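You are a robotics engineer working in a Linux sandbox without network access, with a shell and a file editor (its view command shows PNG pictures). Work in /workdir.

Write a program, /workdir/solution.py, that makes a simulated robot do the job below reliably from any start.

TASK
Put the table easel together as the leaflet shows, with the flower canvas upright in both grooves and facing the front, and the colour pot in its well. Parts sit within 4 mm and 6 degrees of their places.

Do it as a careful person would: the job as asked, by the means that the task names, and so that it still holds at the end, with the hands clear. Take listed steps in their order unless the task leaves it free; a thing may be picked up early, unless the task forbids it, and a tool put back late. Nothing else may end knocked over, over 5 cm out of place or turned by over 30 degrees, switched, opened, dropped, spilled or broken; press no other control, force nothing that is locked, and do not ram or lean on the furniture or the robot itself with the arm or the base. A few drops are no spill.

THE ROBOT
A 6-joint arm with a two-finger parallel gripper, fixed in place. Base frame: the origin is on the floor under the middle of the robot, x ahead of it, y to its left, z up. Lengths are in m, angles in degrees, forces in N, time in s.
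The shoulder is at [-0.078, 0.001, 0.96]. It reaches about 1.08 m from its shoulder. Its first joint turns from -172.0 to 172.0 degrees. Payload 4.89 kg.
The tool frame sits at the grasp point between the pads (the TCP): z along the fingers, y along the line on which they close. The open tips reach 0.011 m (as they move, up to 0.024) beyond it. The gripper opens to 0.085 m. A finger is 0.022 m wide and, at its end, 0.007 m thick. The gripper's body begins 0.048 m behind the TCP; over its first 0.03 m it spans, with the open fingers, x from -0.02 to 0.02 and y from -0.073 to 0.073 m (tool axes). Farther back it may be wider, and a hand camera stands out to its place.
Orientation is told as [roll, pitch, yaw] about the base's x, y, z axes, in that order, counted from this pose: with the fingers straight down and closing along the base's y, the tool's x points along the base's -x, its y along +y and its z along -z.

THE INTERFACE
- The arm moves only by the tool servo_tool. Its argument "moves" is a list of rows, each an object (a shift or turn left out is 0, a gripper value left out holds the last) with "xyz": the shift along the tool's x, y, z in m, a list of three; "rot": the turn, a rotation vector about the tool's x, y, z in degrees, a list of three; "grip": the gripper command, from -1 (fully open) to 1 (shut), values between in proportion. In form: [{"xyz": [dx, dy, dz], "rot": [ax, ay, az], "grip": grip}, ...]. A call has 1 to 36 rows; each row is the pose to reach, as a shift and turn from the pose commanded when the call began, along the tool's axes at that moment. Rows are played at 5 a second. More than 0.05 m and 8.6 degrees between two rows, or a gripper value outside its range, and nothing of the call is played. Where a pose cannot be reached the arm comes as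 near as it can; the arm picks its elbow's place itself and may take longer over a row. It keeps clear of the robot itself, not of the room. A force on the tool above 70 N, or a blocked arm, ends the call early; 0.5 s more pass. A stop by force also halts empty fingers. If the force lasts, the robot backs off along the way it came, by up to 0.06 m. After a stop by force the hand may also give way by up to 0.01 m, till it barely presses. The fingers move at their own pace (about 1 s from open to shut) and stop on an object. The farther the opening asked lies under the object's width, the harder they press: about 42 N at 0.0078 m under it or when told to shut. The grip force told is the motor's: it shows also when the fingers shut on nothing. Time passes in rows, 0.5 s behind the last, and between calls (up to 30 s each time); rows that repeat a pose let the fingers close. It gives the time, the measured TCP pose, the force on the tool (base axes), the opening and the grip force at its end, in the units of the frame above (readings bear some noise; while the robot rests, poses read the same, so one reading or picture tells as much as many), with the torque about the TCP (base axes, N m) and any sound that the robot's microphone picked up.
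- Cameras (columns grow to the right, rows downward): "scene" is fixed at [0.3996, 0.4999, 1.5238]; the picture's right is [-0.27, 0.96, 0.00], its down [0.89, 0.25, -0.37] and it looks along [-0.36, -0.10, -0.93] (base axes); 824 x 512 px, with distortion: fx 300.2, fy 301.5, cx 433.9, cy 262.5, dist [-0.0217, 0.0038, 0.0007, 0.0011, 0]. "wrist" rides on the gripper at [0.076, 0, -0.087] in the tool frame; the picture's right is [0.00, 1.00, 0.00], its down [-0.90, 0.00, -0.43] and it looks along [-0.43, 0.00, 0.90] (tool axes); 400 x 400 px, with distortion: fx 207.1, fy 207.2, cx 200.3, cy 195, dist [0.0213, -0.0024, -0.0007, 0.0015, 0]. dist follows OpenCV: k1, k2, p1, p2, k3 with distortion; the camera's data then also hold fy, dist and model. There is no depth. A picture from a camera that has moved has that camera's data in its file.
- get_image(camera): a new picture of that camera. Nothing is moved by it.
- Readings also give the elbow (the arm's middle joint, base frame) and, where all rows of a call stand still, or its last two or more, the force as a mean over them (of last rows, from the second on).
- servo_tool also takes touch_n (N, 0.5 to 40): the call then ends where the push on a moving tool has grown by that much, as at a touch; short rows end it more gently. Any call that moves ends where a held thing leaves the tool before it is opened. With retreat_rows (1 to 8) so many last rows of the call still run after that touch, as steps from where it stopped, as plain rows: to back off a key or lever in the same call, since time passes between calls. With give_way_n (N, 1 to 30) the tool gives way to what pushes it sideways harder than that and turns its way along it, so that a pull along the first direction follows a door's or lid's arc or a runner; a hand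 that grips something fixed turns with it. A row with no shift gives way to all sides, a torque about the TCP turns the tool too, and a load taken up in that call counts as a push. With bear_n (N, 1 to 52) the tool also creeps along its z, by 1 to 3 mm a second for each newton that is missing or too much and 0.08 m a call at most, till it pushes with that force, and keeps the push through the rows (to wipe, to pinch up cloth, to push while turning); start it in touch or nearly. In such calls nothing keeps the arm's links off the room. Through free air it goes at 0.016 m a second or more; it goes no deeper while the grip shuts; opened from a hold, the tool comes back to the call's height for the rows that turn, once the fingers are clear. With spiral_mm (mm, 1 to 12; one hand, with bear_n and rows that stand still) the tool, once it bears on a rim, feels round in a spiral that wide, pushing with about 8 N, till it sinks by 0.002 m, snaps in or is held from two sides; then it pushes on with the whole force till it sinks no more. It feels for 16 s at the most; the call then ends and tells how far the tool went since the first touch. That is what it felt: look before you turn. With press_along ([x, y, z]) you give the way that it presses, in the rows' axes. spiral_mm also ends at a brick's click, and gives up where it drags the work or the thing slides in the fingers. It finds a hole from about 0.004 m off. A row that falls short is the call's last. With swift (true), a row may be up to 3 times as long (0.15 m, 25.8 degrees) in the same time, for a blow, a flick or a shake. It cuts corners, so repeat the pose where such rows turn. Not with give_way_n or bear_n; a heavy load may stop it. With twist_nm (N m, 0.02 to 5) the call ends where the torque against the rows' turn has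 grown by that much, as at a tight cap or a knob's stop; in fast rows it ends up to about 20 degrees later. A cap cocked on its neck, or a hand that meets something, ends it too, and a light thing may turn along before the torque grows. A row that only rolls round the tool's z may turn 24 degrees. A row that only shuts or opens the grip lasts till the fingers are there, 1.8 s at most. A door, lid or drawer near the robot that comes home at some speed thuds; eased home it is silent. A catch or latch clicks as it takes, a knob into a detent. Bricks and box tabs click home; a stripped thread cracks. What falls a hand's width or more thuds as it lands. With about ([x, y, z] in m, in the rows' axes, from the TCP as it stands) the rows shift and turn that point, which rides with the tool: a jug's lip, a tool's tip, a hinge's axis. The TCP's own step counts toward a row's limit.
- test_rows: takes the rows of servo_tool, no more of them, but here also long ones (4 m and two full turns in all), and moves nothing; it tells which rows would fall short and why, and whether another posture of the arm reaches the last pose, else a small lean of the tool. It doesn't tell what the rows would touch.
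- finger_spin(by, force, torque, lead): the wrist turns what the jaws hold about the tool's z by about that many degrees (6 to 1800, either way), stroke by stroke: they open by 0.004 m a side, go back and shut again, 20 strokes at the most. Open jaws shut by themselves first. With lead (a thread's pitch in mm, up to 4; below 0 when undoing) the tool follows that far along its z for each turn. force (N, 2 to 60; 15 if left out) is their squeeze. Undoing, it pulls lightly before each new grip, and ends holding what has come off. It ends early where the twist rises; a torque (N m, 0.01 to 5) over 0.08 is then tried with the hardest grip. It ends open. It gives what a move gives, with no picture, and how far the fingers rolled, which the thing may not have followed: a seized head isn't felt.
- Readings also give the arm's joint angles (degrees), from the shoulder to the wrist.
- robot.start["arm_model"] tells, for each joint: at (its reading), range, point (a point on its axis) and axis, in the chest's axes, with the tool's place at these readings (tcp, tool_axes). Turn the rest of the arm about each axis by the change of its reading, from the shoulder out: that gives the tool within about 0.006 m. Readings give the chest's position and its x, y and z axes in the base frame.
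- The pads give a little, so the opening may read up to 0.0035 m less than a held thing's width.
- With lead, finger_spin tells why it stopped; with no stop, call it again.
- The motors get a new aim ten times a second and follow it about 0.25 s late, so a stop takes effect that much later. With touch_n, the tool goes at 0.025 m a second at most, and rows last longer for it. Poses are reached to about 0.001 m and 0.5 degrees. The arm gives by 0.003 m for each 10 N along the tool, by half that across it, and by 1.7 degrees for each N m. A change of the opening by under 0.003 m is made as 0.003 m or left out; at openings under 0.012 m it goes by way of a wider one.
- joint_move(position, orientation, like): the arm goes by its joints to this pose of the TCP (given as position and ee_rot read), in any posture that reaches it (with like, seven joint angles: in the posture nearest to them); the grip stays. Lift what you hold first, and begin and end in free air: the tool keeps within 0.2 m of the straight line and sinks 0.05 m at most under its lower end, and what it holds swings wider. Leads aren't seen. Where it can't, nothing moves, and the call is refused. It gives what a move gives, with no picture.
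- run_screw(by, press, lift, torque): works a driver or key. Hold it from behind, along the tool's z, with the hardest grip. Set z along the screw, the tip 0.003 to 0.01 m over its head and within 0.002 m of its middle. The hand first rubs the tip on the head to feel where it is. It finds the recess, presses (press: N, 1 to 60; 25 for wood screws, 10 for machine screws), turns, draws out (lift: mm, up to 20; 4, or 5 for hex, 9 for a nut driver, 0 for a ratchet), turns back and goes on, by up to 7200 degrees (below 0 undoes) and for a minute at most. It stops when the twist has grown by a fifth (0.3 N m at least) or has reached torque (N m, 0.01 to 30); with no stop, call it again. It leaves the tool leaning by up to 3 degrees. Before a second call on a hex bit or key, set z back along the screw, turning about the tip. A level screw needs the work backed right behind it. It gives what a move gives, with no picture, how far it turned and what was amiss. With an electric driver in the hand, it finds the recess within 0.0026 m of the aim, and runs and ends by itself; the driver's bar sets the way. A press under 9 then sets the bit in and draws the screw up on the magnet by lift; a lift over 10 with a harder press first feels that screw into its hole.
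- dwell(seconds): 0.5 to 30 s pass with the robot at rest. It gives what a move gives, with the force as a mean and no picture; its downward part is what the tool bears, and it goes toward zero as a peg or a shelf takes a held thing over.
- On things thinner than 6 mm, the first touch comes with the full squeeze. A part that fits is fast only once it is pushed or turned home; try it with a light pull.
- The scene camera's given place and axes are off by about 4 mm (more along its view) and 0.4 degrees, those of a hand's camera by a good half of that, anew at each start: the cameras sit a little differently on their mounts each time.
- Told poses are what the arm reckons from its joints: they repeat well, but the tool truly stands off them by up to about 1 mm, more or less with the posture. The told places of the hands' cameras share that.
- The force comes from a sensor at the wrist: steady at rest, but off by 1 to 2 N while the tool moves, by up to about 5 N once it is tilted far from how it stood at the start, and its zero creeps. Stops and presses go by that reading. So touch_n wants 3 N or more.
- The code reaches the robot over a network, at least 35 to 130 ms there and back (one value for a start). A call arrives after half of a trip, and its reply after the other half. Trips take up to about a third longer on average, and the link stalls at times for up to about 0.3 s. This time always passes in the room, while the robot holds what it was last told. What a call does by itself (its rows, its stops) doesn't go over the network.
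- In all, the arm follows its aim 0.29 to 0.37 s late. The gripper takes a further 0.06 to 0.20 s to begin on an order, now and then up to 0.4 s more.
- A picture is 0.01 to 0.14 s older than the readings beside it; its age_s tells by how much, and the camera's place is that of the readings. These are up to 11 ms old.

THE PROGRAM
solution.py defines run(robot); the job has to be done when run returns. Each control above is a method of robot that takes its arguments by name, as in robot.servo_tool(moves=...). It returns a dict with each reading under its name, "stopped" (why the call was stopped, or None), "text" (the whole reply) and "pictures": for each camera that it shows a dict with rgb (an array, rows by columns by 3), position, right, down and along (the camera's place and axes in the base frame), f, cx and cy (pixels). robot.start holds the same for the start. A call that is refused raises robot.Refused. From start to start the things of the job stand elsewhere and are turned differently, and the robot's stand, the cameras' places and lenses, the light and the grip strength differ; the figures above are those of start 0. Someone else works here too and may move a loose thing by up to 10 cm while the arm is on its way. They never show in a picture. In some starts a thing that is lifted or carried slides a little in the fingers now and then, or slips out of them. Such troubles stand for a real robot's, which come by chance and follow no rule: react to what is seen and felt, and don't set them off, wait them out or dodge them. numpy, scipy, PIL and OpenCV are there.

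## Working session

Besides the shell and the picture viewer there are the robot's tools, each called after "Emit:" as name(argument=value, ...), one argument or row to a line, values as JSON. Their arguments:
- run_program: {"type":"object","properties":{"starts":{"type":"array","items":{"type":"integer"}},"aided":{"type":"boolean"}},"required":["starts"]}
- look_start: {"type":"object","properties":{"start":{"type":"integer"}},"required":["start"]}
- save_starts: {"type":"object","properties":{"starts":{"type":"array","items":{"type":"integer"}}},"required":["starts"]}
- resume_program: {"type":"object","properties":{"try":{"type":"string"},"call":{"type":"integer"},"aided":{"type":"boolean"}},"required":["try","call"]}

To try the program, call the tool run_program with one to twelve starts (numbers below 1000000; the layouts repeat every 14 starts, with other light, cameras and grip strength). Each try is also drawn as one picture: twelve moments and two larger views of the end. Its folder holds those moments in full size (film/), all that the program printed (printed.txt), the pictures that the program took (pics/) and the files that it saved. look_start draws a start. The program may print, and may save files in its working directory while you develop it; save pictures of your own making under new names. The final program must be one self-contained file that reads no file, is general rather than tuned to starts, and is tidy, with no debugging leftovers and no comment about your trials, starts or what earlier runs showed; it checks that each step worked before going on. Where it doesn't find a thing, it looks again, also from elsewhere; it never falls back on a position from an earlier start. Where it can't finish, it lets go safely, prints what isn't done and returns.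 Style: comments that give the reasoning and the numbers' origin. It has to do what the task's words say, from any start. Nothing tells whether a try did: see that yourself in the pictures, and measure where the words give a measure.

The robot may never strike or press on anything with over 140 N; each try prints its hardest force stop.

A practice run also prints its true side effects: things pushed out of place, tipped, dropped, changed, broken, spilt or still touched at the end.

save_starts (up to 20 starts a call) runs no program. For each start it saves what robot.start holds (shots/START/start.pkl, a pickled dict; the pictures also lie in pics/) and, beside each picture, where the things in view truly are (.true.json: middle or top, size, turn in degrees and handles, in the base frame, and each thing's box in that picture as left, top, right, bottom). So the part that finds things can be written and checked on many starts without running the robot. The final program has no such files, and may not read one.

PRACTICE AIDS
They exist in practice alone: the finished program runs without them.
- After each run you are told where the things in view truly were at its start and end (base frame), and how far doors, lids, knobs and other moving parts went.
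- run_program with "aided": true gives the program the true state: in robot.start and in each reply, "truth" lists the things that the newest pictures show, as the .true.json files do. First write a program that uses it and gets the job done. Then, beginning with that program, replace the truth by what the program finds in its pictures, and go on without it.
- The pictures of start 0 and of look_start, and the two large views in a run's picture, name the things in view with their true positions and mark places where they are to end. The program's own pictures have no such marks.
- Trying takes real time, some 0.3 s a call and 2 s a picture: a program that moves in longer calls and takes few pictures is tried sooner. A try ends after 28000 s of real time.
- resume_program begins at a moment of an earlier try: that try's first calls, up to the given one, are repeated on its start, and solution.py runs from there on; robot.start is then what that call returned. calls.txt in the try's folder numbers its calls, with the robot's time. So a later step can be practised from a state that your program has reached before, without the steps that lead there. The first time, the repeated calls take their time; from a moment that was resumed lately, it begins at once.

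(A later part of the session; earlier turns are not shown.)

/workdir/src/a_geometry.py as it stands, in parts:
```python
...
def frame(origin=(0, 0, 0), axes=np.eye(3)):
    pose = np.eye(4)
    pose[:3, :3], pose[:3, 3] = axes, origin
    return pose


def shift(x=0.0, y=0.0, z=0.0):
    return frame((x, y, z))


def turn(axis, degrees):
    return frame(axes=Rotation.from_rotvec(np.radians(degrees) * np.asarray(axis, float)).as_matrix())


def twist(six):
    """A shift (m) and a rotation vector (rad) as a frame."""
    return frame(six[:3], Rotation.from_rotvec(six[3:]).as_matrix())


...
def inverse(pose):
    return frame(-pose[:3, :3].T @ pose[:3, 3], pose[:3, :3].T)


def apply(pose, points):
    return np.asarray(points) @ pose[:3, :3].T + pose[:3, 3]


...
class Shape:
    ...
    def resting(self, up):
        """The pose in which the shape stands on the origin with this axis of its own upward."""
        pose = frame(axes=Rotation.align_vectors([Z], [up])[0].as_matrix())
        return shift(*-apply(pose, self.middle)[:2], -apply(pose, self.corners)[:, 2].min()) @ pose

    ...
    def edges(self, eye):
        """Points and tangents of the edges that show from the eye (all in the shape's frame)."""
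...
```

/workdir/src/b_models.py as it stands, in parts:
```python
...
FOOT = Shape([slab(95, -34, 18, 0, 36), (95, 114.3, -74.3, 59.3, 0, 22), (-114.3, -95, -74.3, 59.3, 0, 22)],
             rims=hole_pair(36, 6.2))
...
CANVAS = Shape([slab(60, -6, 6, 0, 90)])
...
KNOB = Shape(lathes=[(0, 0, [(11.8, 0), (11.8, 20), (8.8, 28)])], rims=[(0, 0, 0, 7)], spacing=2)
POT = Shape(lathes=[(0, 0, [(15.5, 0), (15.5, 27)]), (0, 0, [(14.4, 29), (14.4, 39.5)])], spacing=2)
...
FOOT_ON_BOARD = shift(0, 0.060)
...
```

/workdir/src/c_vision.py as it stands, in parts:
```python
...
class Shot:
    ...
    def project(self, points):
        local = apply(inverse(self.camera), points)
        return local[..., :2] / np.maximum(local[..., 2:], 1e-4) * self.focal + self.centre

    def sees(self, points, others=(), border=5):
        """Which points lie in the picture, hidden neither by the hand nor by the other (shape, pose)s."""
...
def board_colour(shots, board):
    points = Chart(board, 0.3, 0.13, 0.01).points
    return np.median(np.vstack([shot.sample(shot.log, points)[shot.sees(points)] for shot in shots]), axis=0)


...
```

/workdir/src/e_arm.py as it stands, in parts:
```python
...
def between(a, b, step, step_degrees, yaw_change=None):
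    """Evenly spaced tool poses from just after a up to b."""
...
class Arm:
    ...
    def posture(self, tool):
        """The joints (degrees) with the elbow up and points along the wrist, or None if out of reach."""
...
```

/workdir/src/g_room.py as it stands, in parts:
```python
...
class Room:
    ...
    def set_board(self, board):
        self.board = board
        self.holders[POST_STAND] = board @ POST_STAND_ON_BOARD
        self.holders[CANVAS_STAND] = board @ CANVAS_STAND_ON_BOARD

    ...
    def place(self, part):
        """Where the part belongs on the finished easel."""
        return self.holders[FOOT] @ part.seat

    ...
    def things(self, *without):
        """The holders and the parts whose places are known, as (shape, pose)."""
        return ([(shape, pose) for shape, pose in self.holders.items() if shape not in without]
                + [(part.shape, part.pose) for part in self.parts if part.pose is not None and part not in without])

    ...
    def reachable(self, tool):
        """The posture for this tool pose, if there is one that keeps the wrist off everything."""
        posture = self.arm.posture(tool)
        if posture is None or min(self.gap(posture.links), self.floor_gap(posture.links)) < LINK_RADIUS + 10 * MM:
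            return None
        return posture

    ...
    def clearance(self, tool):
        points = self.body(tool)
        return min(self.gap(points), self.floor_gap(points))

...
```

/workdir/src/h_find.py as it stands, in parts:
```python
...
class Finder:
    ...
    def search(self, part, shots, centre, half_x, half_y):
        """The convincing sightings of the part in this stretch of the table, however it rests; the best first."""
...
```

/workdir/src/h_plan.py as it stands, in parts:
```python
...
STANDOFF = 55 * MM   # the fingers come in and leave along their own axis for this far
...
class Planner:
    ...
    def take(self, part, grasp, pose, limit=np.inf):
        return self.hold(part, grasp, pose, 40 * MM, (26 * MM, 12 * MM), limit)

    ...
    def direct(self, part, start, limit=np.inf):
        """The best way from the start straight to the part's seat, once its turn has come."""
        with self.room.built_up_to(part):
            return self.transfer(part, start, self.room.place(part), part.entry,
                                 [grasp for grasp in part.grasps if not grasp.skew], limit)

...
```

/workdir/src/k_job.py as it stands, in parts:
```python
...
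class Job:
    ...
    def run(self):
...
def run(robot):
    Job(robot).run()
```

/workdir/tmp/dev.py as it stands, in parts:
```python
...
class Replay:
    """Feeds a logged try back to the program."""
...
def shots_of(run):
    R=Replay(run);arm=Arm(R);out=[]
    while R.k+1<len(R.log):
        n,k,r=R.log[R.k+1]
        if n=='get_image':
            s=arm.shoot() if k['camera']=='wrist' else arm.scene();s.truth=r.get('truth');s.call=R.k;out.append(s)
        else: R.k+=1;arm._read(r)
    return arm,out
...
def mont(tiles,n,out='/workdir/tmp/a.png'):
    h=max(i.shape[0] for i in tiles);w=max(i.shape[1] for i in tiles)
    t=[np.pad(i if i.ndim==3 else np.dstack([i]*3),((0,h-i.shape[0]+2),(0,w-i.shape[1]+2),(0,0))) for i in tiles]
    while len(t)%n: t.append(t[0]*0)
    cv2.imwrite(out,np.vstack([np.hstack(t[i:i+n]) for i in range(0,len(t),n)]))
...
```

```bash
cd /workdir && cat tmp/dev.py; ls runs | tail -20; ls runs/015_start2; ls tmp
```

```text
import glob,pickle,json,time,sys,os
for f in sorted(glob.glob('/workdir/src/[a-y]_*.py')): exec(compile(open(f).read(),f,'exec'))
np.set_printoptions(precision=3,suppress=True,linewidth=200)
def ori(e): return Rotation.from_euler('xyz',e,degrees=True).as_matrix()@np.diag([-1.,1,-1])
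class Replay:
    """Feeds a logged try back to the program."""
    class Refused(Exception): pass
    def __init__(s,run):
        s.log=pickle.load(open(f'/workdir/runs/{run}/log.pkl','rb'));s.start=s.log[0][2];s.k=0
    def __getattr__(s,name):
        def call(**kw):
            s.k+=1
            if s.k>=len(s.log): raise StopIteration('log ended')
            n,k,r=s.log[s.k]
            if n!=name: raise StopIteration(f'diverged at {s.k}: {name} vs {n}')
            return r
        return call
def shots_of(run):
    R=Replay(run);arm=Arm(R);out=[]
    while R.k+1<len(R.log):
        n,k,r=R.log[R.k+1]
        if n=='get_image':
            s=arm.shoot() if k['camera']=='wrist' else arm.scene();s.truth=r.get('truth');s.call=R.k;out.append(s)
        else: R.k+=1;arm._read(r)
    return arm,out
def draw(shot,items,z=2,crop=None):
    im=cv2.resize(shot.rgb[...,::-1].astype(np.uint8),None,fx=z,fy=z,interpolation=cv2.INTER_CUBIC);uvs=[]
    for shape,pose,*c in items:
        P=apply(pose,shape.edges(apply(inverse(pose),shot.eye))[0]);uv=shot.project(P[shot.sees(P)]);uvs.append(uv)
        for u in (uv+.5)*z-.5: cv2.circle(im,tuple(u.round().astype(int).tolist()),0 if z<3 else 1,c[0] if c else (255,255,0),-1)
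    if crop:
        m=((np.vstack(uvs).min(0)+np.vstack(uvs).max(0))/2*z).astype(int) if sum(map(len,uvs)) else np.array([200*z]*2);im=np.pad(im,((crop,crop),(crop,crop),(0,0)))[m[1]+crop//2:m[1]+crop//2+crop,m[0]+crop//2:m[0]+crop//2+crop]
    return im
def mont(tiles,n,out='/workdir/tmp/a.png'):
    h=max(i.shape[0] for i in tiles);w=max(i.shape[1] for i in tiles)
    t=[np.pad(i if i.ndim==3 else np.dstack([i]*3),((0,h-i.shape[0]+2),(0,w-i.shape[1]+2),(0,0))) for i in tiles]
    while len(t)%n: t.append(t[0]*0)
    cv2.imwrite(out,np.vstack([np.hstack(t[i:i+n]) for i in range(0,len(t),n)]))
RUNS=['010_start0']+['011_start%d'%n for n in (15,16,17,18,47,20,21,22,23,24,25,26)]
SH={'post':POST,'knob':KNOB,'ledge':LEDGE,'canvas':CANVAS,'bar':BAR,'pot':POT}
def true_pose(t):
    sh=SH[t['name'].split()[-1]];P=frame(t['centre'])@turn(Z,t['yaw'])
    if t['tilt']>60: P=P@turn(X,90)
    elif t['tilt']>5: P=P@turn(Y,-t['tilt'])
    return sh,P@frame(-sh.middle)
def data():
    D={}
    if os.path.exists('/workdir/tmp/mounts.pkl'): M=pickle.load(open('/workdir/tmp/mounts.pkl','rb'))
    else: M={}
    for run in RUNS:
        arm,S=shots_of(run);T={}
        for s in S:
            for t in s.truth:
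                if 'yaw' in t: T[(t['name'],tuple(t['centre']))]=t
        b=[t for t in T.values() if 'board' in t['name']][0];B=frame([*b['centre'][:2],.749])
        if run not in M: M[run]=calibrate(S[3:9],arm.mount,FOOT,B@FOOT_ON_BOARD,[])[0]
        for s in S: s.camera=s.tool@M[run]
        D[run]=(S,[t for t in T.values() if t['name'].split()[-1] in SH],B)
    pickle.dump(M,open('/workdir/tmp/mounts.pkl','wb'))
    return D
def note(*a): pass
def err(*a): pass
010_start0
011_start15
011_start16
011_start17
011_start18
011_start20
011_start21
011_start22
011_start23
011_start24
011_start25
011_start26
011_start47
012_start1
013_start1
014_start1
015_start0
015_start13
015_start2
015_start6
calls.txt
film
film.png
log.pkl
pics
printed.txt
solution.py
trace.txt
a.png
b.png
c9.npy
cal.py
dev.py
dims.py
h.py
hook.py
k.py
k2.py
lib0.py
lib1.py
m.py
meas.py
meas2.py
mont.py
mounts.pkl
sc0.png
sc12.png
sc4.png
sc8.png
t1.py
t10.py
t11.py
t12.py
t13.py
t14.py
t15.py
t2.py
t3.py
t4.py
t5.py
t6.py
t7.py
t8.py
t9.py
tri.py
wr.png
```

```bash
cd /workdir && for r in 015_start6 015_start2; do echo "#### $r"; grep -E "^(=====|!!|in place|foot)" runs/$r/trace.txt | cut -c1-150 | tail -45; done
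```

```text
#### 015_start6
in place? ledge [0.6 0.  0.3] 0.556936898158198 0.12488256717273316
===== canvas 0
foot [66. 75.] at [495.4 541.1 766.2] tilt 0.2 yaw 0.1 ERR [ 0.4  1.1 -0.8] true tilt 0 yaw 0.0
in place? post [ 0.3 -0.4  0.7] 0.36080050590432605 0
in place? post [ 0.4 -0.8  0.8] 0.5250533983450885 0
in place? ledge [ 0.8 -0.2  0.5] 0.7503374529022999 0.17585200665376988
in place? canvas [ 0.1 -0.3  0.6] 0.32908623715184165 0.13930830030514585
===== clamp bar 0
foot [68.4 74.8] at [495.7 540.4 766.2] tilt 0.2 yaw 0.5 ERR [ 0.7  0.4 -0.8] true tilt 0 yaw 0.0
in place? post [0.3 0.2 0.3] 0.33825748818199747 0
in place? post [0.2 0.1 0.8] 0.14158353518096786 0
in place? ledge [0.7 0.8 0.4] 0.6054167940638042 0.08245882390184534
in place? canvas [-0.   0.6  5.4] 0.10842506083959455 0.1495433913171098
in place? clamp bar [-0.1  1.5  0.3] 0.03872827573948153 0.29173594051462715
!! amiss: ['canvas']
===== knob 1
foot [69.  77.2] at [495.6 540.1 766.2] tilt 0.2 yaw 0.7 ERR [ 0.6  0.1 -0.8] true tilt 0 yaw 0.0
in place? post [ 0.1 -0.1 -0. ] 0.11594949369915113 0
in place? post [0.4 0.2 0.8] 0.3139198174032301 0
in place? ledge [0.6 0.9 0.5] 0.6399153504176918 0.44085111811347133
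in place? canvas [-3.4 -1.1 -0.6] 0.17183795439178845 1.555353679468226
in place? clamp bar [0.6 1.7 0.3] 0.1600475974452415 0.4144104106052282
in place? knob [-0.4  0.3  0.1] 2.451674156530894 0
!! amiss: ['canvas']
===== knob -1
foot [71.4 78.5] at [495.4 540.2 766.2] tilt 0.2 yaw 0.6 ERR [ 0.4  0.2 -0.8] true tilt 0 yaw 0.0
in place? post [ 1.2 -0.2 -0. ] 0.9550668965324616 0
in place? post [ 1.4  0.4 -0. ] 1.1902490872152796 0
in place? ledge [0.7 1.  0.4] 0.6703943774853331 0.37548935869844513
in place? canvas [-3.   0.3  6.4] 0.08660679905146476 2.764934970227614
in place? clamp bar [2.7 2.1 0.3] 0.18847646366245163 0.680769940432512
in place? knob [ 1.9 -0.3  0.2] 4.365730398156485 0
in place? knob [2.5 1.6 0.3] 3.197235762525456 0
!! amiss: ['canvas', 'clamp bar']
===== colour pot 0
foot [65.4 75. ] at [495.5 540.1 766.2] tilt 0.2 yaw 0.7 ERR [ 0.5  0.1 -0.8] true tilt 0 yaw 0.0
in place? post [ 1.4 -0.8 -0. ] 1.226298297818618 0
in place? post [ 1.5  0.7 -0. ] 1.3691503843203219 0
in place? ledge [0.5 1.1 0.3] 0.702394757399174 0.44614707574939416
in place? canvas [-2.9  0.9 -0.3] 0.20578862495725728 3.7918311855180207
in place? clamp bar [2.6 2.3 0.1] 0.2660508460105944 0.8878565409102208
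in place? knob [ 2.  -0.6  0.2] 5.224642419162331 0
in place? knob [ 2.6  2.  -0.1] 3.4469636152747176 0
in place? colour pot [ 0.1  2.1 -0.1] 0.15020438991333965 0
!! amiss: ['canvas', 'clamp bar', 'knob', 'knob']
#### 015_start2
===== post 1
foot [71.7 77.6] at [444.9 639.1 767.1] tilt 0.1 yaw 0.1 ERR [-0.1  0.1  0.1] true tilt 0 yaw 0.0
in place? post [0.1 0.9 2.4] 0.6217853453507919 0
===== post -1
foot [73.4 73.2] at [444.7 638.9 767.1] tilt 0.1 yaw 0.1 ERR [-0.3 -0.1  0.1] true tilt 0 yaw 0.0
in place? post [0.  0.8 0.5] 0.5400188790119257 0
in place? post [0.2 0.6 0.2] 0.4563630175846223 0
===== ledge 0
foot [69.  75.4] at [444.8 640.7 767.1] tilt 0.1 yaw 0.1 ERR [-0.2  1.7  0.1] true tilt 0 yaw 0.0
in place? post [ 0.  -1.7  0.6] 1.2247861717655755 0
in place? post [ 0.2 -0.8  0.4] 0.5246718670213635 0
in place? ledge [ 0.3 -2.  -0.3] 0.6031405252114159 0.07241473325862557
===== canvas 0
foot [70.  76.9] at [445.  640.  767.1] tilt 0.1 yaw 0.5 ERR [-0.   1.   0.1] true tilt 0 yaw 0.0
in place? post [ 0.  -0.8  3. ] 0.5329609873484953 0
in place? post [0.1 0.2 0.2] 0.18059838355570024 0
in place? ledge [-0.1 -0.7 -0.1] 0.7049425793238179 0.7189192036252336
in place? canvas [ 0.  -0.6  0.1] 0.3463246671244121 0.6801840885736965
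!! amiss: ['post']
===== clamp bar 0
foot [69.8 76.2] at [444.7 640.  767.1] tilt 0.1 yaw 0.7 ERR [-0.3  1.   0.1] true tilt 0 yaw 0.0
in place? post [ 0.1 -0.9  3.1] 0.630323350022279 0
in place? post [0.2 0.3 0.3] 0.2782494700809391 0
in place? ledge [ 0.  -0.5 -0.2] 0.7909835218125231 0.8003622094007312
in place? canvas [ 0.2 -0.7  4.8] 0.045759723908961276 0.8614242738190399
in place? clamp bar [0.2 0.5 0. ] 0.1123731669366382 0.8421315743646716
!! amiss: ['post', 'canvas']
===== knob 1
foot [68.9 78.1] at [444.9 641.  767.1] tilt 0.1 yaw 0.1 ERR [-0.1  2.   0.1] true tilt 0 yaw 0.0
in place? post [ 0.1 -0.9 -0. ] 0.6369809349973755 0
in place? post [ 0.1 -0.8  0.3] 0.4905429670402183 0
in place? ledge [ 0.1 -1.1 -0.4] 0.7013067006432323 0.17047084492531894
in place? canvas [-1.7 -3.6 -0.1] 0.2234928313707704 0.3284902040699933
in place? clamp bar [ 0.   0.2 -0.3] 0.2263537219137227 0.039888484701364746
in place? knob [ 0.3 -1.  -0.2] 3.3237467825035183 0
!! amiss: ['canvas']
===== knob -1
!! knob: found no free way for the hand
===== knob -1
!! knob: found no free way for the hand
===== knob -1
!! knob: found no free way for the hand
```

View /workdir/runs/015_start6/film.png

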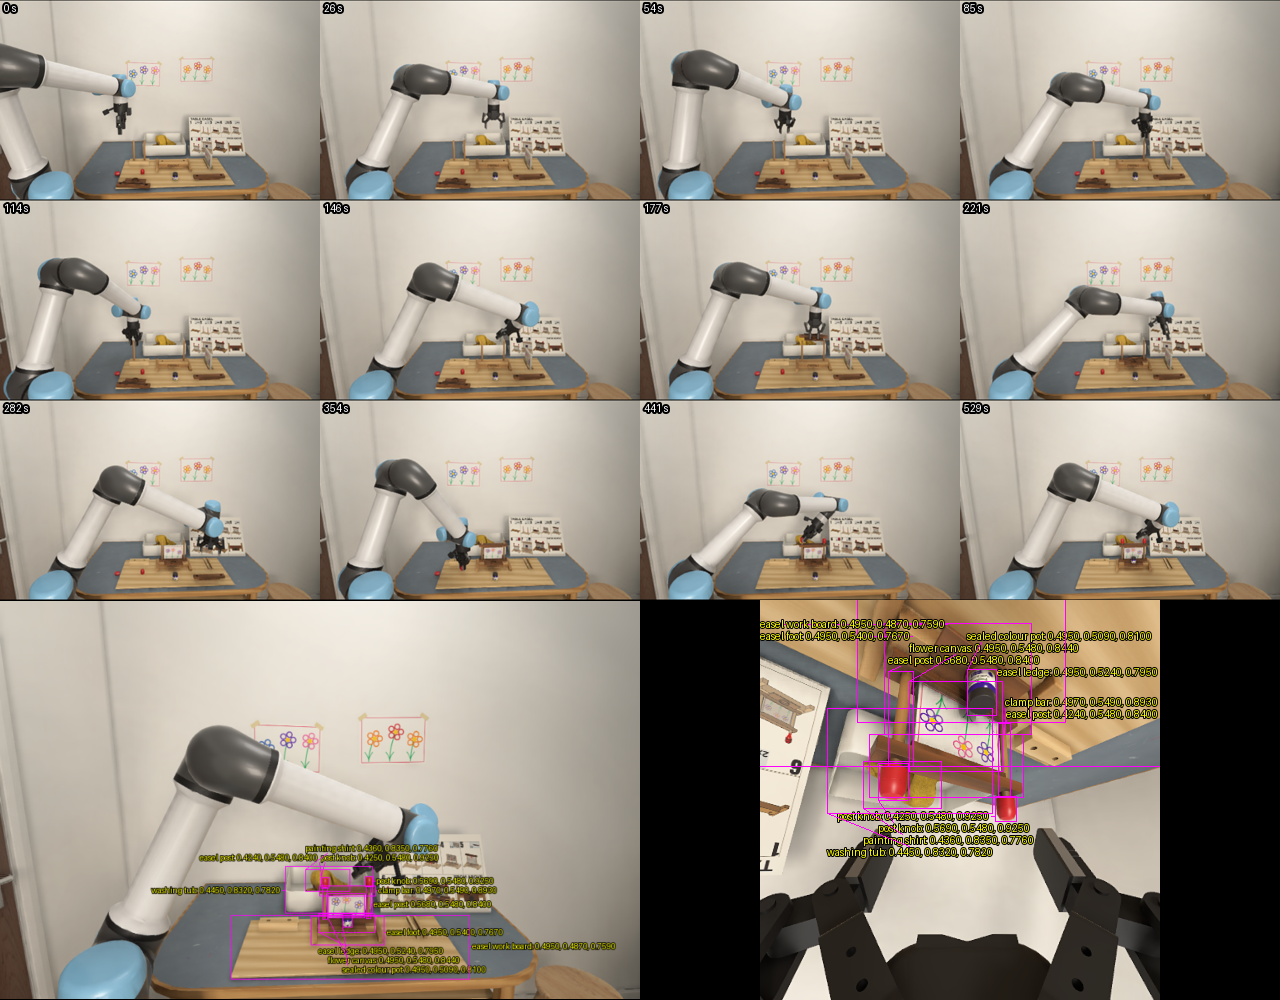

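```bash
cd /workdir && cat tmp/t15.py; grep -n "calibrated" runs/015_start*/trace.txt; sed -n '/===== knob -1/,/===== colour/p' runs/015_start6/trace.txt | cut -c1-210 | grep -v "^judge" | tail -42
```

```text
exec(open('tmp/dev.py').read())
np.set_printoptions(precision=1)
arm,S=shots_of('012_start1')
mount=arm.told_mount@twist(np.array([2.3,1.2,-6.5,-0.8,1.8,-3.3])/1000)
for s in S:
    if s.tool is not None: s.camera=s.tool@mount
for r0,z1,rt in itertools.product((12,11.8),(20,22),(8,8.5,9)):
    K=Shape(lathes=[(0,0,[(r0,0),(r0,z1),(rt,28)])],spacing=2)
    out=''
    for k,tilt,dep in ((50,15,3),(51,15,3),(57,0,6),(58,0,6)):
        s=S[k-1];g=min((pinches(24,[(0,0,10)],[t],[dep])[0] for t in (tilt,-tilt)),key=lambda g:angle((s.tool@inverse(g.tool))[:3,2],Z))
        P,a=fit(K,s.tool@inverse(g.tool),[s],spread((4,.7,5),(.7,5,.7)),pivot=s.tool@shift(z=.016))
        out+=' %s'%(untwist(inverse(s.tool)@P@g.tool)*([1000]*3+[57.3]*3))[[0,2,4]]
    res=[]
    for ks,c in (((47,48),(.313,.616,.740)),((54,55),(.122,.365,.740)),((12,13),(.313,.616,.740))):
        sh=[S[k-1] for k in ks];P,a=fit(K,frame(c),sh,spread((2,2,2),(.1,.1,.1)))
        for s in sh:
            o,cl=Edges(s,K,P,[],1.5).nearest();res.append(np.sum(cl*abs(o))/cl.sum())
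        out+=' z%.1f'%((P[2,3]-.74)*1000)
    print(r0,z1,rt,out,'res %.3f'%np.mean(res))
runs/015_start0/trace.txt:45:calibrated [ 1.1  0.6 -2.7 -3.1 -0.1 -1.8] at [545.3 639.6 766.8] tilt 0.0 yaw 0.1 ERR [ 0.3  0.6 -0.2] true tilt 0 yaw 0.0
runs/015_start13/trace.txt:47:calibrated [ 1.3  1.7 -4.1  0.9  3.4  2.6] at [589.8 455.6 766.3] tilt 0.1 yaw -45.0 ERR [-0.2 -0.4 -0.7] true tilt 0 yaw -45.0
runs/015_start2/trace.txt:45:calibrated [-2.3  2.3  1.4 -1.1  3.1 -0.8] at [444.8 639.6 767.1] tilt 0.1 yaw 0.1 ERR [-0.2  0.6  0.1] true tilt 0 yaw 0.0
runs/015_start6/trace.txt:43:calibrated [-3.1 -1.1 -3.6 -1.4  5.3  4.9] at [495.6 539.3 766.3] tilt 0.2 yaw -0.0 ERR [ 0.6  0.3 -0.7] true tilt 0 yaw 0.0
   #181 picture 55
direct 8.506048194596918 44.98946035800921 44.82911904483151
   #182 servo t=411.5 n=1 grip p=[0.1408, 0.4716, 0.8612] r=[0.2, -15.0, 119.5] F=[-0.6, -0.7, -0.2] gap=0.0506  
   #183 servo t=417.3 n=25  p=[0.0968, 0.4573, 0.8051] r=[0.0, -44.9, 11.9] F=[-1.5, 1.1, 0.6] gap=0.0506  
   #184 picture 56
   #185 servo t=418.7 n=2  p=[0.0968, 0.4585, 0.8062] r=[0.0, -44.9, 11.0] F=[-1.9, 1.0, 0.6] gap=0.0506  
   #186 servo t=422.2 n=14 {'touch_n': 5} p=[0.1355, 0.466, 0.7676] r=[0.0, -44.9, 10.9] F=[-2.1, 0.8, 0.9] gap=0.0506  
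   #187 servo t=423.7 n=1 grip p=[0.1357, 0.4659, 0.7675] r=[0.0, -44.9, 10.9] F=[-1.8, 0.8, 1.0] gap=0.0237  
   #188 servo t=425.8 n=7 {'touch_n': 10} p=[0.1351, 0.466, 0.7924] r=[0.0, -44.9, 10.9] F=[-2.1, 0.9, 0.6] gap=0.0237  
   #189 picture 57
hold  [62.4 70.2] [ 0.8 -0.1 -0.4 -0.   0.1 -0.1] [ 0.  -0.3  0.1 -0.   3.7 -0. ]
   #190 servo t=431.2 n=21  p=[0.4388, 0.5515, 0.9681] r=[-0.3, 44.9, 15.3] F=[-0.6, -3.0, 0.3] gap=0.0237  
   #191 servo t=432.3 n=2  p=[0.4387, 0.5516, 0.958] r=[-0.4, 44.8, 15.3] F=[-0.2, -3.1, 0.4] gap=0.0237  
   #192 picture 58
hold  [73.2 74. ] [ 0.7 -0.1 -0.4 -0.   0.1 -0.1] [ 1.  -0.3 -1.4 -0.1  1.1 -0.1]
   #193 servo t=437.5 n=36 {'touch_n': 3.5} p=[0.4386, 0.5515, 0.945] r=[-0.3, 44.9, 15.3] F=[-0.5, -3.0, 0.1] gap=0.0237 stopped in row 22: the force on the tool changed by as much as was ask 
poke [0. 0. 0.] height 10.760000169395155 [-0.5 -3.   0.1]
   #194 servo t=440.1 n=26 {'touch_n': 7} p=[0.4378, 0.5515, 0.9431] r=[-0.3, 44.8, 15.3] F=[-0.2, -2.8, -0.2] gap=0.0237 stopped in row 10: the force on the tool changed by as much as was ask 
poke [0. 0. 0.] height 8.83346457173162 [-0.2 -2.8 -0.2]
   #195 servo t=441.2 n=1 grip p=[0.4378, 0.5515, 0.9431] r=[-0.3, 44.8, 15.3] F=[0.1, -3.4, -0.6] gap=0.0378  
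   #196 servo t=444.1 n=11 {'touch_n': 15} p=[0.4749, 0.5616, 0.9815] r=[-0.3, 44.8, 15.4] F=[0.4, -2.7, -0.2] gap=0.0378  
   #197 servo t=445.7 n=1 grip p=[0.4748, 0.5615, 0.9815] r=[-0.3, 44.8, 15.4] F=[0.1, -2.6, -0.3] gap=0.0  
   #198 servo t=448.7 n=11  p=[0.423, 0.547, 0.991] r=[-0.1, 0.1, 45.5] F=[-0.7, -0.4, 0.8] gap=0.0  
   #199 servo t=452.6 n=19 {'touch_n': 3.5} p=[0.423, 0.547, 0.9714] r=[0.0, 0.1, 45.4] F=[-0.5, -0.3, 1.5] gap=0.0 stopped in row 16: the force on the tool changed by as much as was ask 
   #200 servo t=460.1 n=33 {'touch_n': 32} p=[0.4258, 0.5503, 0.9629] r=[-0.1, -1.0, 45.5] F=[-0.9, -0.5, 4.7] gap=0.0 stopped in row 33: the force on the tool changed by as much as was ask 
pressed 8.500000000000064 -8.232609247185497
   #201 servo t=461.8 n=5  p=[0.4247, 0.5496, 1.0] r=[-0.1, -0.9, 45.5] F=[-0.3, -0.5, -0.2] gap=0.0  
   #202 servo t=463.9 n=1 grip p=[0.4247, 0.5495, 0.9999] r=[-0.1, -0.9, 45.5] F=[-0.2, -0.6, 0.1] gap=0.0851  
   #203 servo t=466.5 n=9  p=[0.44, 0.4731, 0.9869] r=[0.0, -45.7, 54.8] F=[-1.7, 1.4, 0.1] gap=0.0851  
   #204 picture 59
   #205 servo t=471.1 n=18  p=[0.5494, 0.4697, 0.9879] r=[-0.8, -45.1, 125.6] F=[-0.3, -0.6, -0.6] gap=0.0851  
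   #206 picture 60
foot [71.4 78.5] at [495.4 540.2 766.2] tilt 0.2 yaw 0.6 ERR [ 0.4  0.2 -0.8] true tilt 0 yaw 0.0
in place? post [ 1.2 -0.2 -0. ] 0.9550668965324616 0
in place? post [ 1.4  0.4 -0. ] 1.1902490872152796 0
in place? ledge [0.7 1.  0.4] 0.6703943774853331 0.37548935869844513
in place? canvas [-3.   0.3  6.4] 0.08660679905146476 2.764934970227614
in place? clamp bar [2.7 2.1 0.3] 0.18847646366245163 0.680769940432512
in place? knob [ 1.9 -0.3  0.2] 4.365730398156485 0
in place? knob [2.5 1.6 0.3] 3.197235762525456 0
!! amiss: ['canvas', 'clamp bar']
===== colour pot 0
```

```bash
cd /workdir && for r in 015_start6 015_start2 015_start0 015_start13; do echo "## $r"; grep -B3 -A1 "^pressed" runs/$r/trace.txt | cut -c1-150 | grep -v '^--'; done; python3 - <<'E'
import pickle
L=pickle.load(open('/workdir/runs/015_start6/log.pkl','rb'))
print(L[200][2]['text'])
E
```

```text
## 015_start6
   #168 servo t=375.1 n=2  p=[0.5661, 0.5481, 0.9884] r=[0.2, -0.4, 30.3] F=[-0.9, -0.7, 0.6] gap=0.0  
   #169 servo t=378.7 n=19 {'touch_n': 3.5} p=[0.5667, 0.5482, 0.9715] r=[0.2, -0.4, 30.3] F=[0.0, -0.7, 1.3] gap=0.0 stopped in row 15: the force on 
   #170 servo t=386.0 n=33 {'touch_n': 32} p=[0.5674, 0.5487, 0.9623] r=[0.3, -1.3, 30.3] F=[-0.6, -0.1, 32.0] gap=0.0  
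pressed 9.199999999999985 -6.709962262261171
   #171 servo t=387.8 n=5  p=[0.5664, 0.5479, 0.9821] r=[-0.1, 0.6, 30.3] F=[-0.4, -0.5, 0.5] gap=0.0  
   #198 servo t=448.7 n=11  p=[0.423, 0.547, 0.991] r=[-0.1, 0.1, 45.5] F=[-0.7, -0.4, 0.8] gap=0.0  
   #199 servo t=452.6 n=19 {'touch_n': 3.5} p=[0.423, 0.547, 0.9714] r=[0.0, 0.1, 45.4] F=[-0.5, -0.3, 1.5] gap=0.0 stopped in row 16: the force on th
   #200 servo t=460.1 n=33 {'touch_n': 32} p=[0.4258, 0.5503, 0.9629] r=[-0.1, -1.0, 45.5] F=[-0.9, -0.5, 4.7] gap=0.0 stopped in row 33: the force on
pressed 8.500000000000064 -8.232609247185497
   #201 servo t=461.8 n=5  p=[0.4247, 0.5496, 1.0] r=[-0.1, -0.9, 45.5] F=[-0.3, -0.5, -0.2] gap=0.0  
## 015_start2
   #185 servo t=398.3 n=8  p=[0.5161, 0.6504, 0.9867] r=[-0.2, -0.1, 45.9] F=[0.1, 0.1, 0.5] gap=0.0  
   #186 servo t=402.1 n=19 {'touch_n': 3.5} p=[0.5162, 0.6506, 0.9678] r=[-0.2, -0.1, 45.9] F=[0.1, -0.1, 1.4] gap=0.0 stopped in row 16: the force on
   #187 servo t=409.1 n=33 {'touch_n': 32} p=[0.5171, 0.6505, 0.963] r=[-0.4, -0.5, 45.9] F=[-0.1, -0.2, 3.7] gap=0.0 stopped in row 32: the force on 
pressed 4.8000000000000265 -3.7967010558325187
   #188 servo t=410.7 n=5  p=[0.5166, 0.6498, 0.9949] r=[0.0, 0.1, 45.9] F=[0.1, 0.1, -0.1] gap=0.0  
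## 015_start0
   #185 servo t=407.4 n=8  p=[0.618, 0.6477, 0.9871] r=[-0.1, -0.2, 45.1] F=[-0.1, 0.0, 0.0] gap=0.0  
   #186 servo t=411.1 n=19 {'touch_n': 3.5} p=[0.6178, 0.6476, 0.9696] r=[-0.1, -0.2, 45.1] F=[-0.4, 0.4, 0.7] gap=0.0 stopped in row 15: the force on
   #187 servo t=418.4 n=33 {'touch_n': 32} p=[0.619, 0.6485, 0.9623] r=[-0.2, -1.2, 45.1] F=[-0.4, 0.4, 31.6] gap=0.0  
pressed 7.299999999999973 -5.131413324624523
   #188 servo t=420.1 n=5  p=[0.6171, 0.6474, 0.9786] r=[0.1, 0.5, 45.5] F=[-0.3, 0.1, -0.5] gap=0.0  
   #215 servo t=476.2 n=2  p=[0.4726, 0.6481, 0.9896] r=[-0.1, 0.1, 45.2] F=[-0.3, 0.0, -0.1] gap=0.0  
   #216 servo t=479.8 n=19 {'touch_n': 3.5} p=[0.4726, 0.6479, 0.9718] r=[-0.1, 0.1, 45.2] F=[0.2, 0.2, 0.7] gap=0.0 stopped in row 15: the force on t
   #217 servo t=487.2 n=33 {'touch_n': 32} p=[0.4738, 0.6489, 0.9624] r=[-0.1, -1.1, 45.2] F=[0.5, 0.1, 30.2] gap=0.0  
pressed 9.399999999999963 -7.4005073031937485
   #218 servo t=488.9 n=5  p=[0.4722, 0.6469, 0.9825] r=[0.2, 0.7, 45.2] F=[0.3, 0.4, -0.5] gap=0.0  
## 015_start13
   #194 servo t=420.4 n=2  p=[0.6462, 0.4106, 0.9892] r=[0.2, -0.1, 30.6] F=[-0.8, 0.3, -0.3] gap=0.0  
   #195 servo t=424.1 n=19 {'touch_n': 3.5} p=[0.6462, 0.4104, 0.9706] r=[0.2, -0.1, 30.6] F=[-0.4, 0.1, -0.1] gap=0.0 stopped in row 16: the force on
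   #196 servo t=431.6 n=33 {'touch_n': 32} p=[0.6469, 0.4109, 0.9622] r=[-0.1, -0.7, 30.6] F=[0.1, 1.1, 4.3] gap=0.0 stopped in row 33: the force on t
pressed 8.399999999999963 -6.650372831440432
   #197 servo t=433.4 n=5  p=[0.6462, 0.4099, 0.9976] r=[0.1, 0.0, 30.6] F=[-0.7, 0.4, -1.0] gap=0.0  
   #236 servo t=507.4 n=5  p=[0.5422, 0.5105, 0.9911] r=[0.0, 0.1, 30.5] F=[-1.0, 0.8, -0.5] gap=0.0  
   #237 servo t=511.0 n=19 {'touch_n': 3.5} p=[0.5425, 0.5106, 0.9727] r=[0.0, 0.1, 30.5] F=[-0.1, 0.7, 0.6] gap=0.0 stopped in row 15: the force on t
   #238 servo t=518.3 n=33 {'touch_n': 32} p=[0.5442, 0.5119, 0.9616] r=[0.6, -0.9, 30.5] F=[-0.5, 0.3, 28.7] gap=0.0  
pressed 11.099999999999998 -9.124897788535424
   #239 servo t=520.0 n=5  p=[0.5419, 0.5108, 0.9858] r=[-0.1, 0.9, 30.4] F=[-0.7, 1.0, -0.8] gap=0.0  
clock: 460.1
position: [0.4258, 0.5503, 0.9629]
ee_rot: [-0.1, -1.0, 45.5]
wrist_force: [-0.9, -0.5, 4.7]
torque: [0.04, -0.1, 0.02]
finger_gap: 0.0
finger_force: 21.7
joint angles: [44.7, 24.8, 0.0, 86.6, 112.3, 90.1, -0.7]
elbow: [0.1821, 0.1301, 1.346]
joints allow a turn about the tool's z of: [170.0, -170.0]
chest position: [-0.0002, -0.0001, 0.9601]
chest axes: [[1.0, 0.0, 0.0001], [0.0, 1.0, 0.0001], [-0.0001, -0.0001, 1.0]]
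stopped in row 33: the force on the tool changed by as much as was asked; the commanded pose now lies on the row's line, as far along as the tool got
```

```bash
cd /workdir && cat tmp/t9.py | head -50; tail -22 runs/015_start2/trace.txt | cut -c1-200
```

```text
exec(open('tmp/dev.py').read())
np.set_printoptions(precision=1)
D=data()
for run,(S,T,B) in D.items():
    room=Room(Arm(Replay(run)));room.board=B;foot=B@FOOT_ON_BOARD;room.holders={FOOT:foot,POST_STAND:B@POST_STAND_ON_BOARD,CANVAS_STAND:B@CANVAS_STAND_ON_BOARD}
    TT=list(T);pl=Planner(room)
    for p in room.parts:
        t=[t for t in TT if t['name'].split()[-1]==p.name.split()[-1]][0];TT.remove(t);p.pose=true_pose(t)[1]
        if t['tilt']>60:
            sg=1 if (p.pose[:3,2]@(t['centre']-B[:3,3]))>0 else -1
            p.pose=frame(t['centre'])@turn(Z,heading(frame(axes=np.c_[sg*p.pose[:3,2],Y,Z]))+180)@frame(axes=KNOB.resting(X)[:3,:3])@frame(-KNOB.middle)
        elif t['tilt']>5: p.pose=fit(p.shape,frame(t['centre'])@turn(Z,t['yaw'])@frame(-p.shape.middle),S[:3]+S[9:],spread((3,3,3),(6,6,3)))[0]
    line=run[4:]
    def d(tr): return 'c%.1f l%d/%d o%d'%(tr.cost,lean(tr.take.tool),lean(tr.put.tool),(tr.take.opening-tr.take.grasp.width)*1000)+(' skew%d'%tr.take.grasp.skew if tr.take.grasp.skew else '')
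    for p in room.parts:
        t0=time.time();tr=pl.direct(p,p.pose)
        line+=' | '+p.name[-4:]+' '
        if not tr:
            so=pl.stopover(p)
            if so: p.pose=so.put.tool@inverse(so.put.grasp.tool);line+='VIA%s %s '%(np.round(apply(inverse(B)@p.pose,p.shape.middle)[:2]*1000),d(so));tr=pl.direct(p,p.pose)
        line+=(d(tr) if tr else 'NONE')+(' %.0fs'%(time.time()-t0) if time.time()-t0>1.5 else '')
        p.pose=room.place(p);p.seated=True
    print(line)
!! knob: found no free way for the hand
===== knob -1
   #200 servo t=435.9 n=1 grip p=[0.2917, 0.7425, 0.9109] r=[0.0, -14.8, 113.0] F=[-0.6, 0.5, 0.4] gap=0.0848  
   #201 servo t=440.0 n=15  p=[0.2764, 0.7518, 0.9107] r=[0.2, -15.1, 33.2] F=[0.5, -0.1, 0.4] gap=0.0848  
   #202 picture 60
   #203 servo t=444.1 n=15  p=[0.2917, 0.7456, 0.9108] r=[0.0, -15.2, 113.1] F=[-0.7, 0.4, 0.5] gap=0.0848  
   #204 picture 61
judge knob [59.7 49.8] [97.5 99.3] at [288.6 758.4 751.9] tilt 90.0 yaw 179.7 ERR [-0.4 -1.6 -0.1] true tilt 90 yaw 174.0
direct 9.511402980912887 45.00093402947961 44.95531632368552
   #205 servo t=446.8 n=1 grip p=[0.2916, 0.7456, 0.9108] r=[0.0, -15.1, 113.1] F=[-0.8, 0.4, 0.3] gap=0.05  
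!! knob: found no free way for the hand
===== knob -1
   #206 servo t=449.1 n=1 grip p=[0.2916, 0.7456, 0.9108] r=[0.0, -15.1, 113.1] F=[-0.8, 0.3, 0.3] gap=0.0848  
   #207 servo t=453.1 n=15  p=[0.277, 0.7535, 0.9106] r=[0.1, -14.9, 33.3] F=[0.3, -0.4, 0.2] gap=0.0848  
   #208 picture 62
   #209 servo t=457.4 n=15  p=[0.292, 0.7473, 0.911] r=[0.0, -14.8, 113.3] F=[-0.6, 0.5, 0.5] gap=0.0848  
   #210 picture 63
judge knob [68.  57.6] [97.6 99.1] at [288.2 757.8 751.8] tilt 90.0 yaw -172.0 ERR [-0.8 -2.2 -0.2] true tilt 90 yaw 174.0
direct 9.199294241457022 45.004823881867914 44.95531632368552
   #211 servo t=460.1 n=1 grip p=[0.2919, 0.7474, 0.9111] r=[0.0, -14.8, 113.3] F=[-0.4, 0.7, 0.2] gap=0.05  
!! knob: found no free way for the hand
cpu 35.100154378
```

```bash
cd /workdir && cat >> tmp/dev.py <<'E'
def room_from(run):
    """Room with true poses from the first sighting of each thing in a dev run (calibrated shots too)."""
    arm,S=shots_of(run)
    import re
    m=[l for l in open(f'/workdir/runs/{run}/trace.txt') if l.startswith('calibrated')][0]
    arm.mount=arm.told_mount@twist(np.array(re.search(r'\[(.*?)\]',m).group(1).split(),float)/1000)
    for s in S:
        if s.tool is not None: s.camera=s.tool@arm.mount
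    room=Room(arm);m=[l for l in open(f'/workdir/runs/{run}/trace.txt') if l.startswith('board [')][0]
    room.set_board(twist(np.array(re.search(r'\[(.*?)\]',m).group(1).split(),float)/1000));room.holders[FOOT]=room.board@FOOT_ON_BOARD
    return arm,room,S
E
cat > tmp/t16.py <<'E'
exec(open('tmp/dev.py').read())
arm,room,S=room_from('015_start2')
for p in room.parts[:6]: p.pose=room.place(p);p.seated=True
k=room.parts[6];k.pose=frame([.2886,.7584,.7519])@turn(Z,179.7)@frame(axes=KNOB.resting(X)[:3,:3])@frame(-KNOB.middle)
f=Finder(room,board_colour(S[2:5],room.board));k.pose=f.search(k,S[-2:],np.array([.2886,.7584,.75]),.05,.05)[0].pose
print(k.pose)
pl=Planner(room);tr=pl.direct(k,k.pose);t=tr.take.tool@shift(z=-STANDOFF);print(t,arm.gap)
for dz in np.arange(0,.2,.02):
    u=shift(z=dz)@t;v=t@shift(z=-dz);print(dz,room.clearance(u),bool(room.reachable(u)),bool(arm.posture(u)),'|',room.clearance(v),bool(room.reachable(v)))
print(arm.posture(arm.tool)[:3],arm.posture(t)[:3])
for q in between(shift(z=.1)@arm.tool,shift(z=.2)@t,.045,7.5,np.diff([p.base - p.roll for p in (arm.posture(arm.tool),arm.posture(t))])[0]): print(q[:3,3],q[:3,2],arm.posture(q) and np.array(arm.posture(q)[:3]))
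E
python3 tmp/t16.py
```

```text
[[-0.001  0.997  0.073  0.287]
 [-0.    -0.073  0.997  0.746]
 [ 1.     0.001  0.     0.752]
 [ 0.     0.     0.     1.   ]]Traceback (most recent call last):
  File "/workdir/tmp/t16.py", line 7, in <module>
    pl=Planner(room);tr=pl.direct(k,k.pose);t=tr.take.tool@shift(z=-STANDOFF);print(t,arm.gap)
                                              ^^^^^^^
AttributeError: 'NoneType' object has no attribute 'take'
```

```bash
cd /workdir && sed -i 's/^print(k.pose)$/k.pose=frame([.2886,.7584,.7519])@turn(Z,float(sys.argv[1]))@frame(axes=k.pose[:3,:3])@frame(-KNOB.middle)/' tmp/t16.py && for a in 4 8 12; do python3 tmp/t16.py $a 2>&1 | tail -32 | cut -c1-120 && echo; done | head -60
```

```text
Traceback (most recent call last):
  File "/workdir/tmp/t16.py", line 7, in <module>
    pl=Planner(room);tr=pl.direct(k,k.pose);t=tr.take.tool@shift(z=-STANDOFF);print(t,arm.gap)
                                              ^^^^^^^
AttributeError: 'NoneType' object has no attribute 'take'

Traceback (most recent call last):
  File "/workdir/tmp/t16.py", line 7, in <module>
    pl=Planner(room);tr=pl.direct(k,k.pose);t=tr.take.tool@shift(z=-STANDOFF);print(t,arm.gap)
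                                              ^^^^^^^
AttributeError: 'NoneType' object has no attribute 'take'

Traceback (most recent call last):
  File "/workdir/tmp/t16.py", line 7, in <module>
    pl=Planner(room);tr=pl.direct(k,k.pose);t=tr.take.tool@shift(z=-STANDOFF);print(t,arm.gap)
                                              ^^^^^^^
AttributeError: 'NoneType' object has no attribute 'take'
```

```bash
cd /workdir && for a in -4 -8 -14; do python3 tmp/t16.py $a 2>&1 | tail -32 | cut -c1-120 && echo; done | head -45
```

```text
Traceback (most recent call last):
  File "/workdir/tmp/t16.py", line 7, in <module>
    pl=Planner(room);tr=pl.direct(k,k.pose);t=tr.take.tool@shift(z=-STANDOFF);print(t,arm.gap)
                                              ^^^^^^^
AttributeError: 'NoneType' object has no attribute 'take'

Traceback (most recent call last):
  File "/workdir/tmp/t16.py", line 7, in <module>
    pl=Planner(room);tr=pl.direct(k,k.pose);t=tr.take.tool@shift(z=-STANDOFF);print(t,arm.gap)
                                              ^^^^^^^
AttributeError: 'NoneType' object has no attribute 'take'

Traceback (most recent call last):
  File "/workdir/tmp/t16.py", line 7, in <module>
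    pl=Planner(room);tr=pl.direct(k,k.pose);t=tr.take.tool@shift(z=-STANDOFF);print(t,arm.gap)
                                              ^^^^^^^
AttributeError: 'NoneType' object has no attribute 'take'
```

```bash
cd /workdir && cat > tmp/t16.py <<'E'
exec(open('tmp/dev.py').read())
class Stop(Exception): pass
def print(*a):
    import builtins; builtins.print(*a)
    if 'free way' in str(a[0]): raise Stop
job=Job(Replay('015_start2'))
try: job.run()
except Stop: pass
arm,room=job.arm,job.room;k=room.parts[6];print(k.pose)
tr=job.planner.direct(k,k.pose);t=tr.take.tool@shift(z=-STANDOFF);print(t,arm.gap)
for dz in np.arange(0,.2,.04):
    u=shift(z=dz)@t;v=t@shift(z=-dz);print(dz,room.clearance(u),bool(room.reachable(u)),bool(arm.posture(u)),'|',room.clearance(v),bool(room.reachable(v)))
print(arm.posture(arm.tool)[:3],arm.posture(t)[:3])
for q in between(shift(z=.1)@arm.tool,shift(z=.2)@t,.045,7.5,np.diff([p.base - p.roll for p in (arm.posture(arm.tool),arm.posture(t))])[0]): print(q[:3,3],q[:3,2],arm.posture(q) and np.array(arm.posture(q)[:3]))
E
time python3 tmp/t16.py 2>&1 | tail -50
```

```text
amiss: ['post']
amiss: ['post', 'canvas']
amiss: ['canvas']
knob: found no free way for the hand
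[[-0.001 -0.996 -0.089  0.289]
 [ 0.     0.089 -0.996  0.771]
 [ 1.    -0.001 -0.     0.752]
 [ 0.     0.     0.     1.   ]]
[[-0.062 -0.996  0.063  0.284]
 [-0.704  0.089  0.704  0.71 ]
 [-0.707 -0.001 -0.707  0.809]
 [ 0.     0.     0.     1.   ]] 0.05
0.0 0.007261058254568612 True True | 0.007261058254568612 True
0.04 0.00408365835217258 True True | 0.005180853127548238 True
0.08 0.00409305736408165 True True | 0.007219061288646452 True
0.12 0.02804165887831607 True True | 0.03308678928065455 True
0.16 0.06019656115287123 True True | 0.04982542789837056 True
(np.float64(58.97431086964043), np.float64(76.16443867207464), np.float64(-53.10203954042997)) (np.float64(55.45088134420626), np.float64(106.60802618519959), np.float64(-21.779286392890697))
[0.291 0.739 1.011] [-0.081  0.294 -0.953] [ 58.613  73.135 -49.874]
[0.29  0.735 1.01 ] [-0.061  0.351 -0.934] [ 58.241  77.73  -46.595]
[0.289 0.732 1.01 ] [-0.043  0.407 -0.912] [ 57.86   82.041 -43.258]
[0.288 0.728 1.01 ] [-0.024  0.462 -0.887] [ 57.47   86.092 -39.861]
[0.287 0.724 1.01 ] [-0.005  0.514 -0.858] [ 57.073  89.897 -36.397]
[0.286 0.721 1.009] [ 0.013  0.565 -0.825] [ 56.671  93.464 -32.862]
[0.285 0.717 1.009] [ 0.03   0.614 -0.789] [ 56.265  96.796 -29.25 ]
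[0.284 0.713 1.009] [ 0.047  0.66  -0.749] [ 55.858  99.891 -25.558]
[0.284 0.71  1.009] [ 0.063  0.704 -0.707] [ 55.451 102.746 -21.779]
real	0m32.954s
user	0m41.600s
sys	0m0.383s
```

```bash
cd /workdir && cat > tmp/t17.py <<'E'
exec(open('tmp/dev.py').read())
tiles=[]
for run in ('015_start6','015_start0'):
    arm,room,S=room_from(run)
    for p in room.parts: p.pose=room.place(p);p.seated=True
    for s in S[-2:]:
        im=cv2.resize(s.rgb[...,::-1].astype(np.uint8),None,fx=3,fy=3,interpolation=cv2.INTER_CUBIC)
        for p in room.parts:
            if p.shape in (CANVAS,POT,KNOB):
                P=apply(p.pose,p.shape.edges(apply(inverse(p.pose),s.eye))[0]);uv=s.project(P[s.sees(P,room.things(p))])
                for u in (uv+.5)*3-.5: cv2.circle(im,tuple(u.round().astype(int).tolist()),1,(255,255,0),-1)
        tiles.append(im[50:750,250:950])
mont(tiles,2)
E
python3 tmp/t17.py
```

```text
(no output)
```

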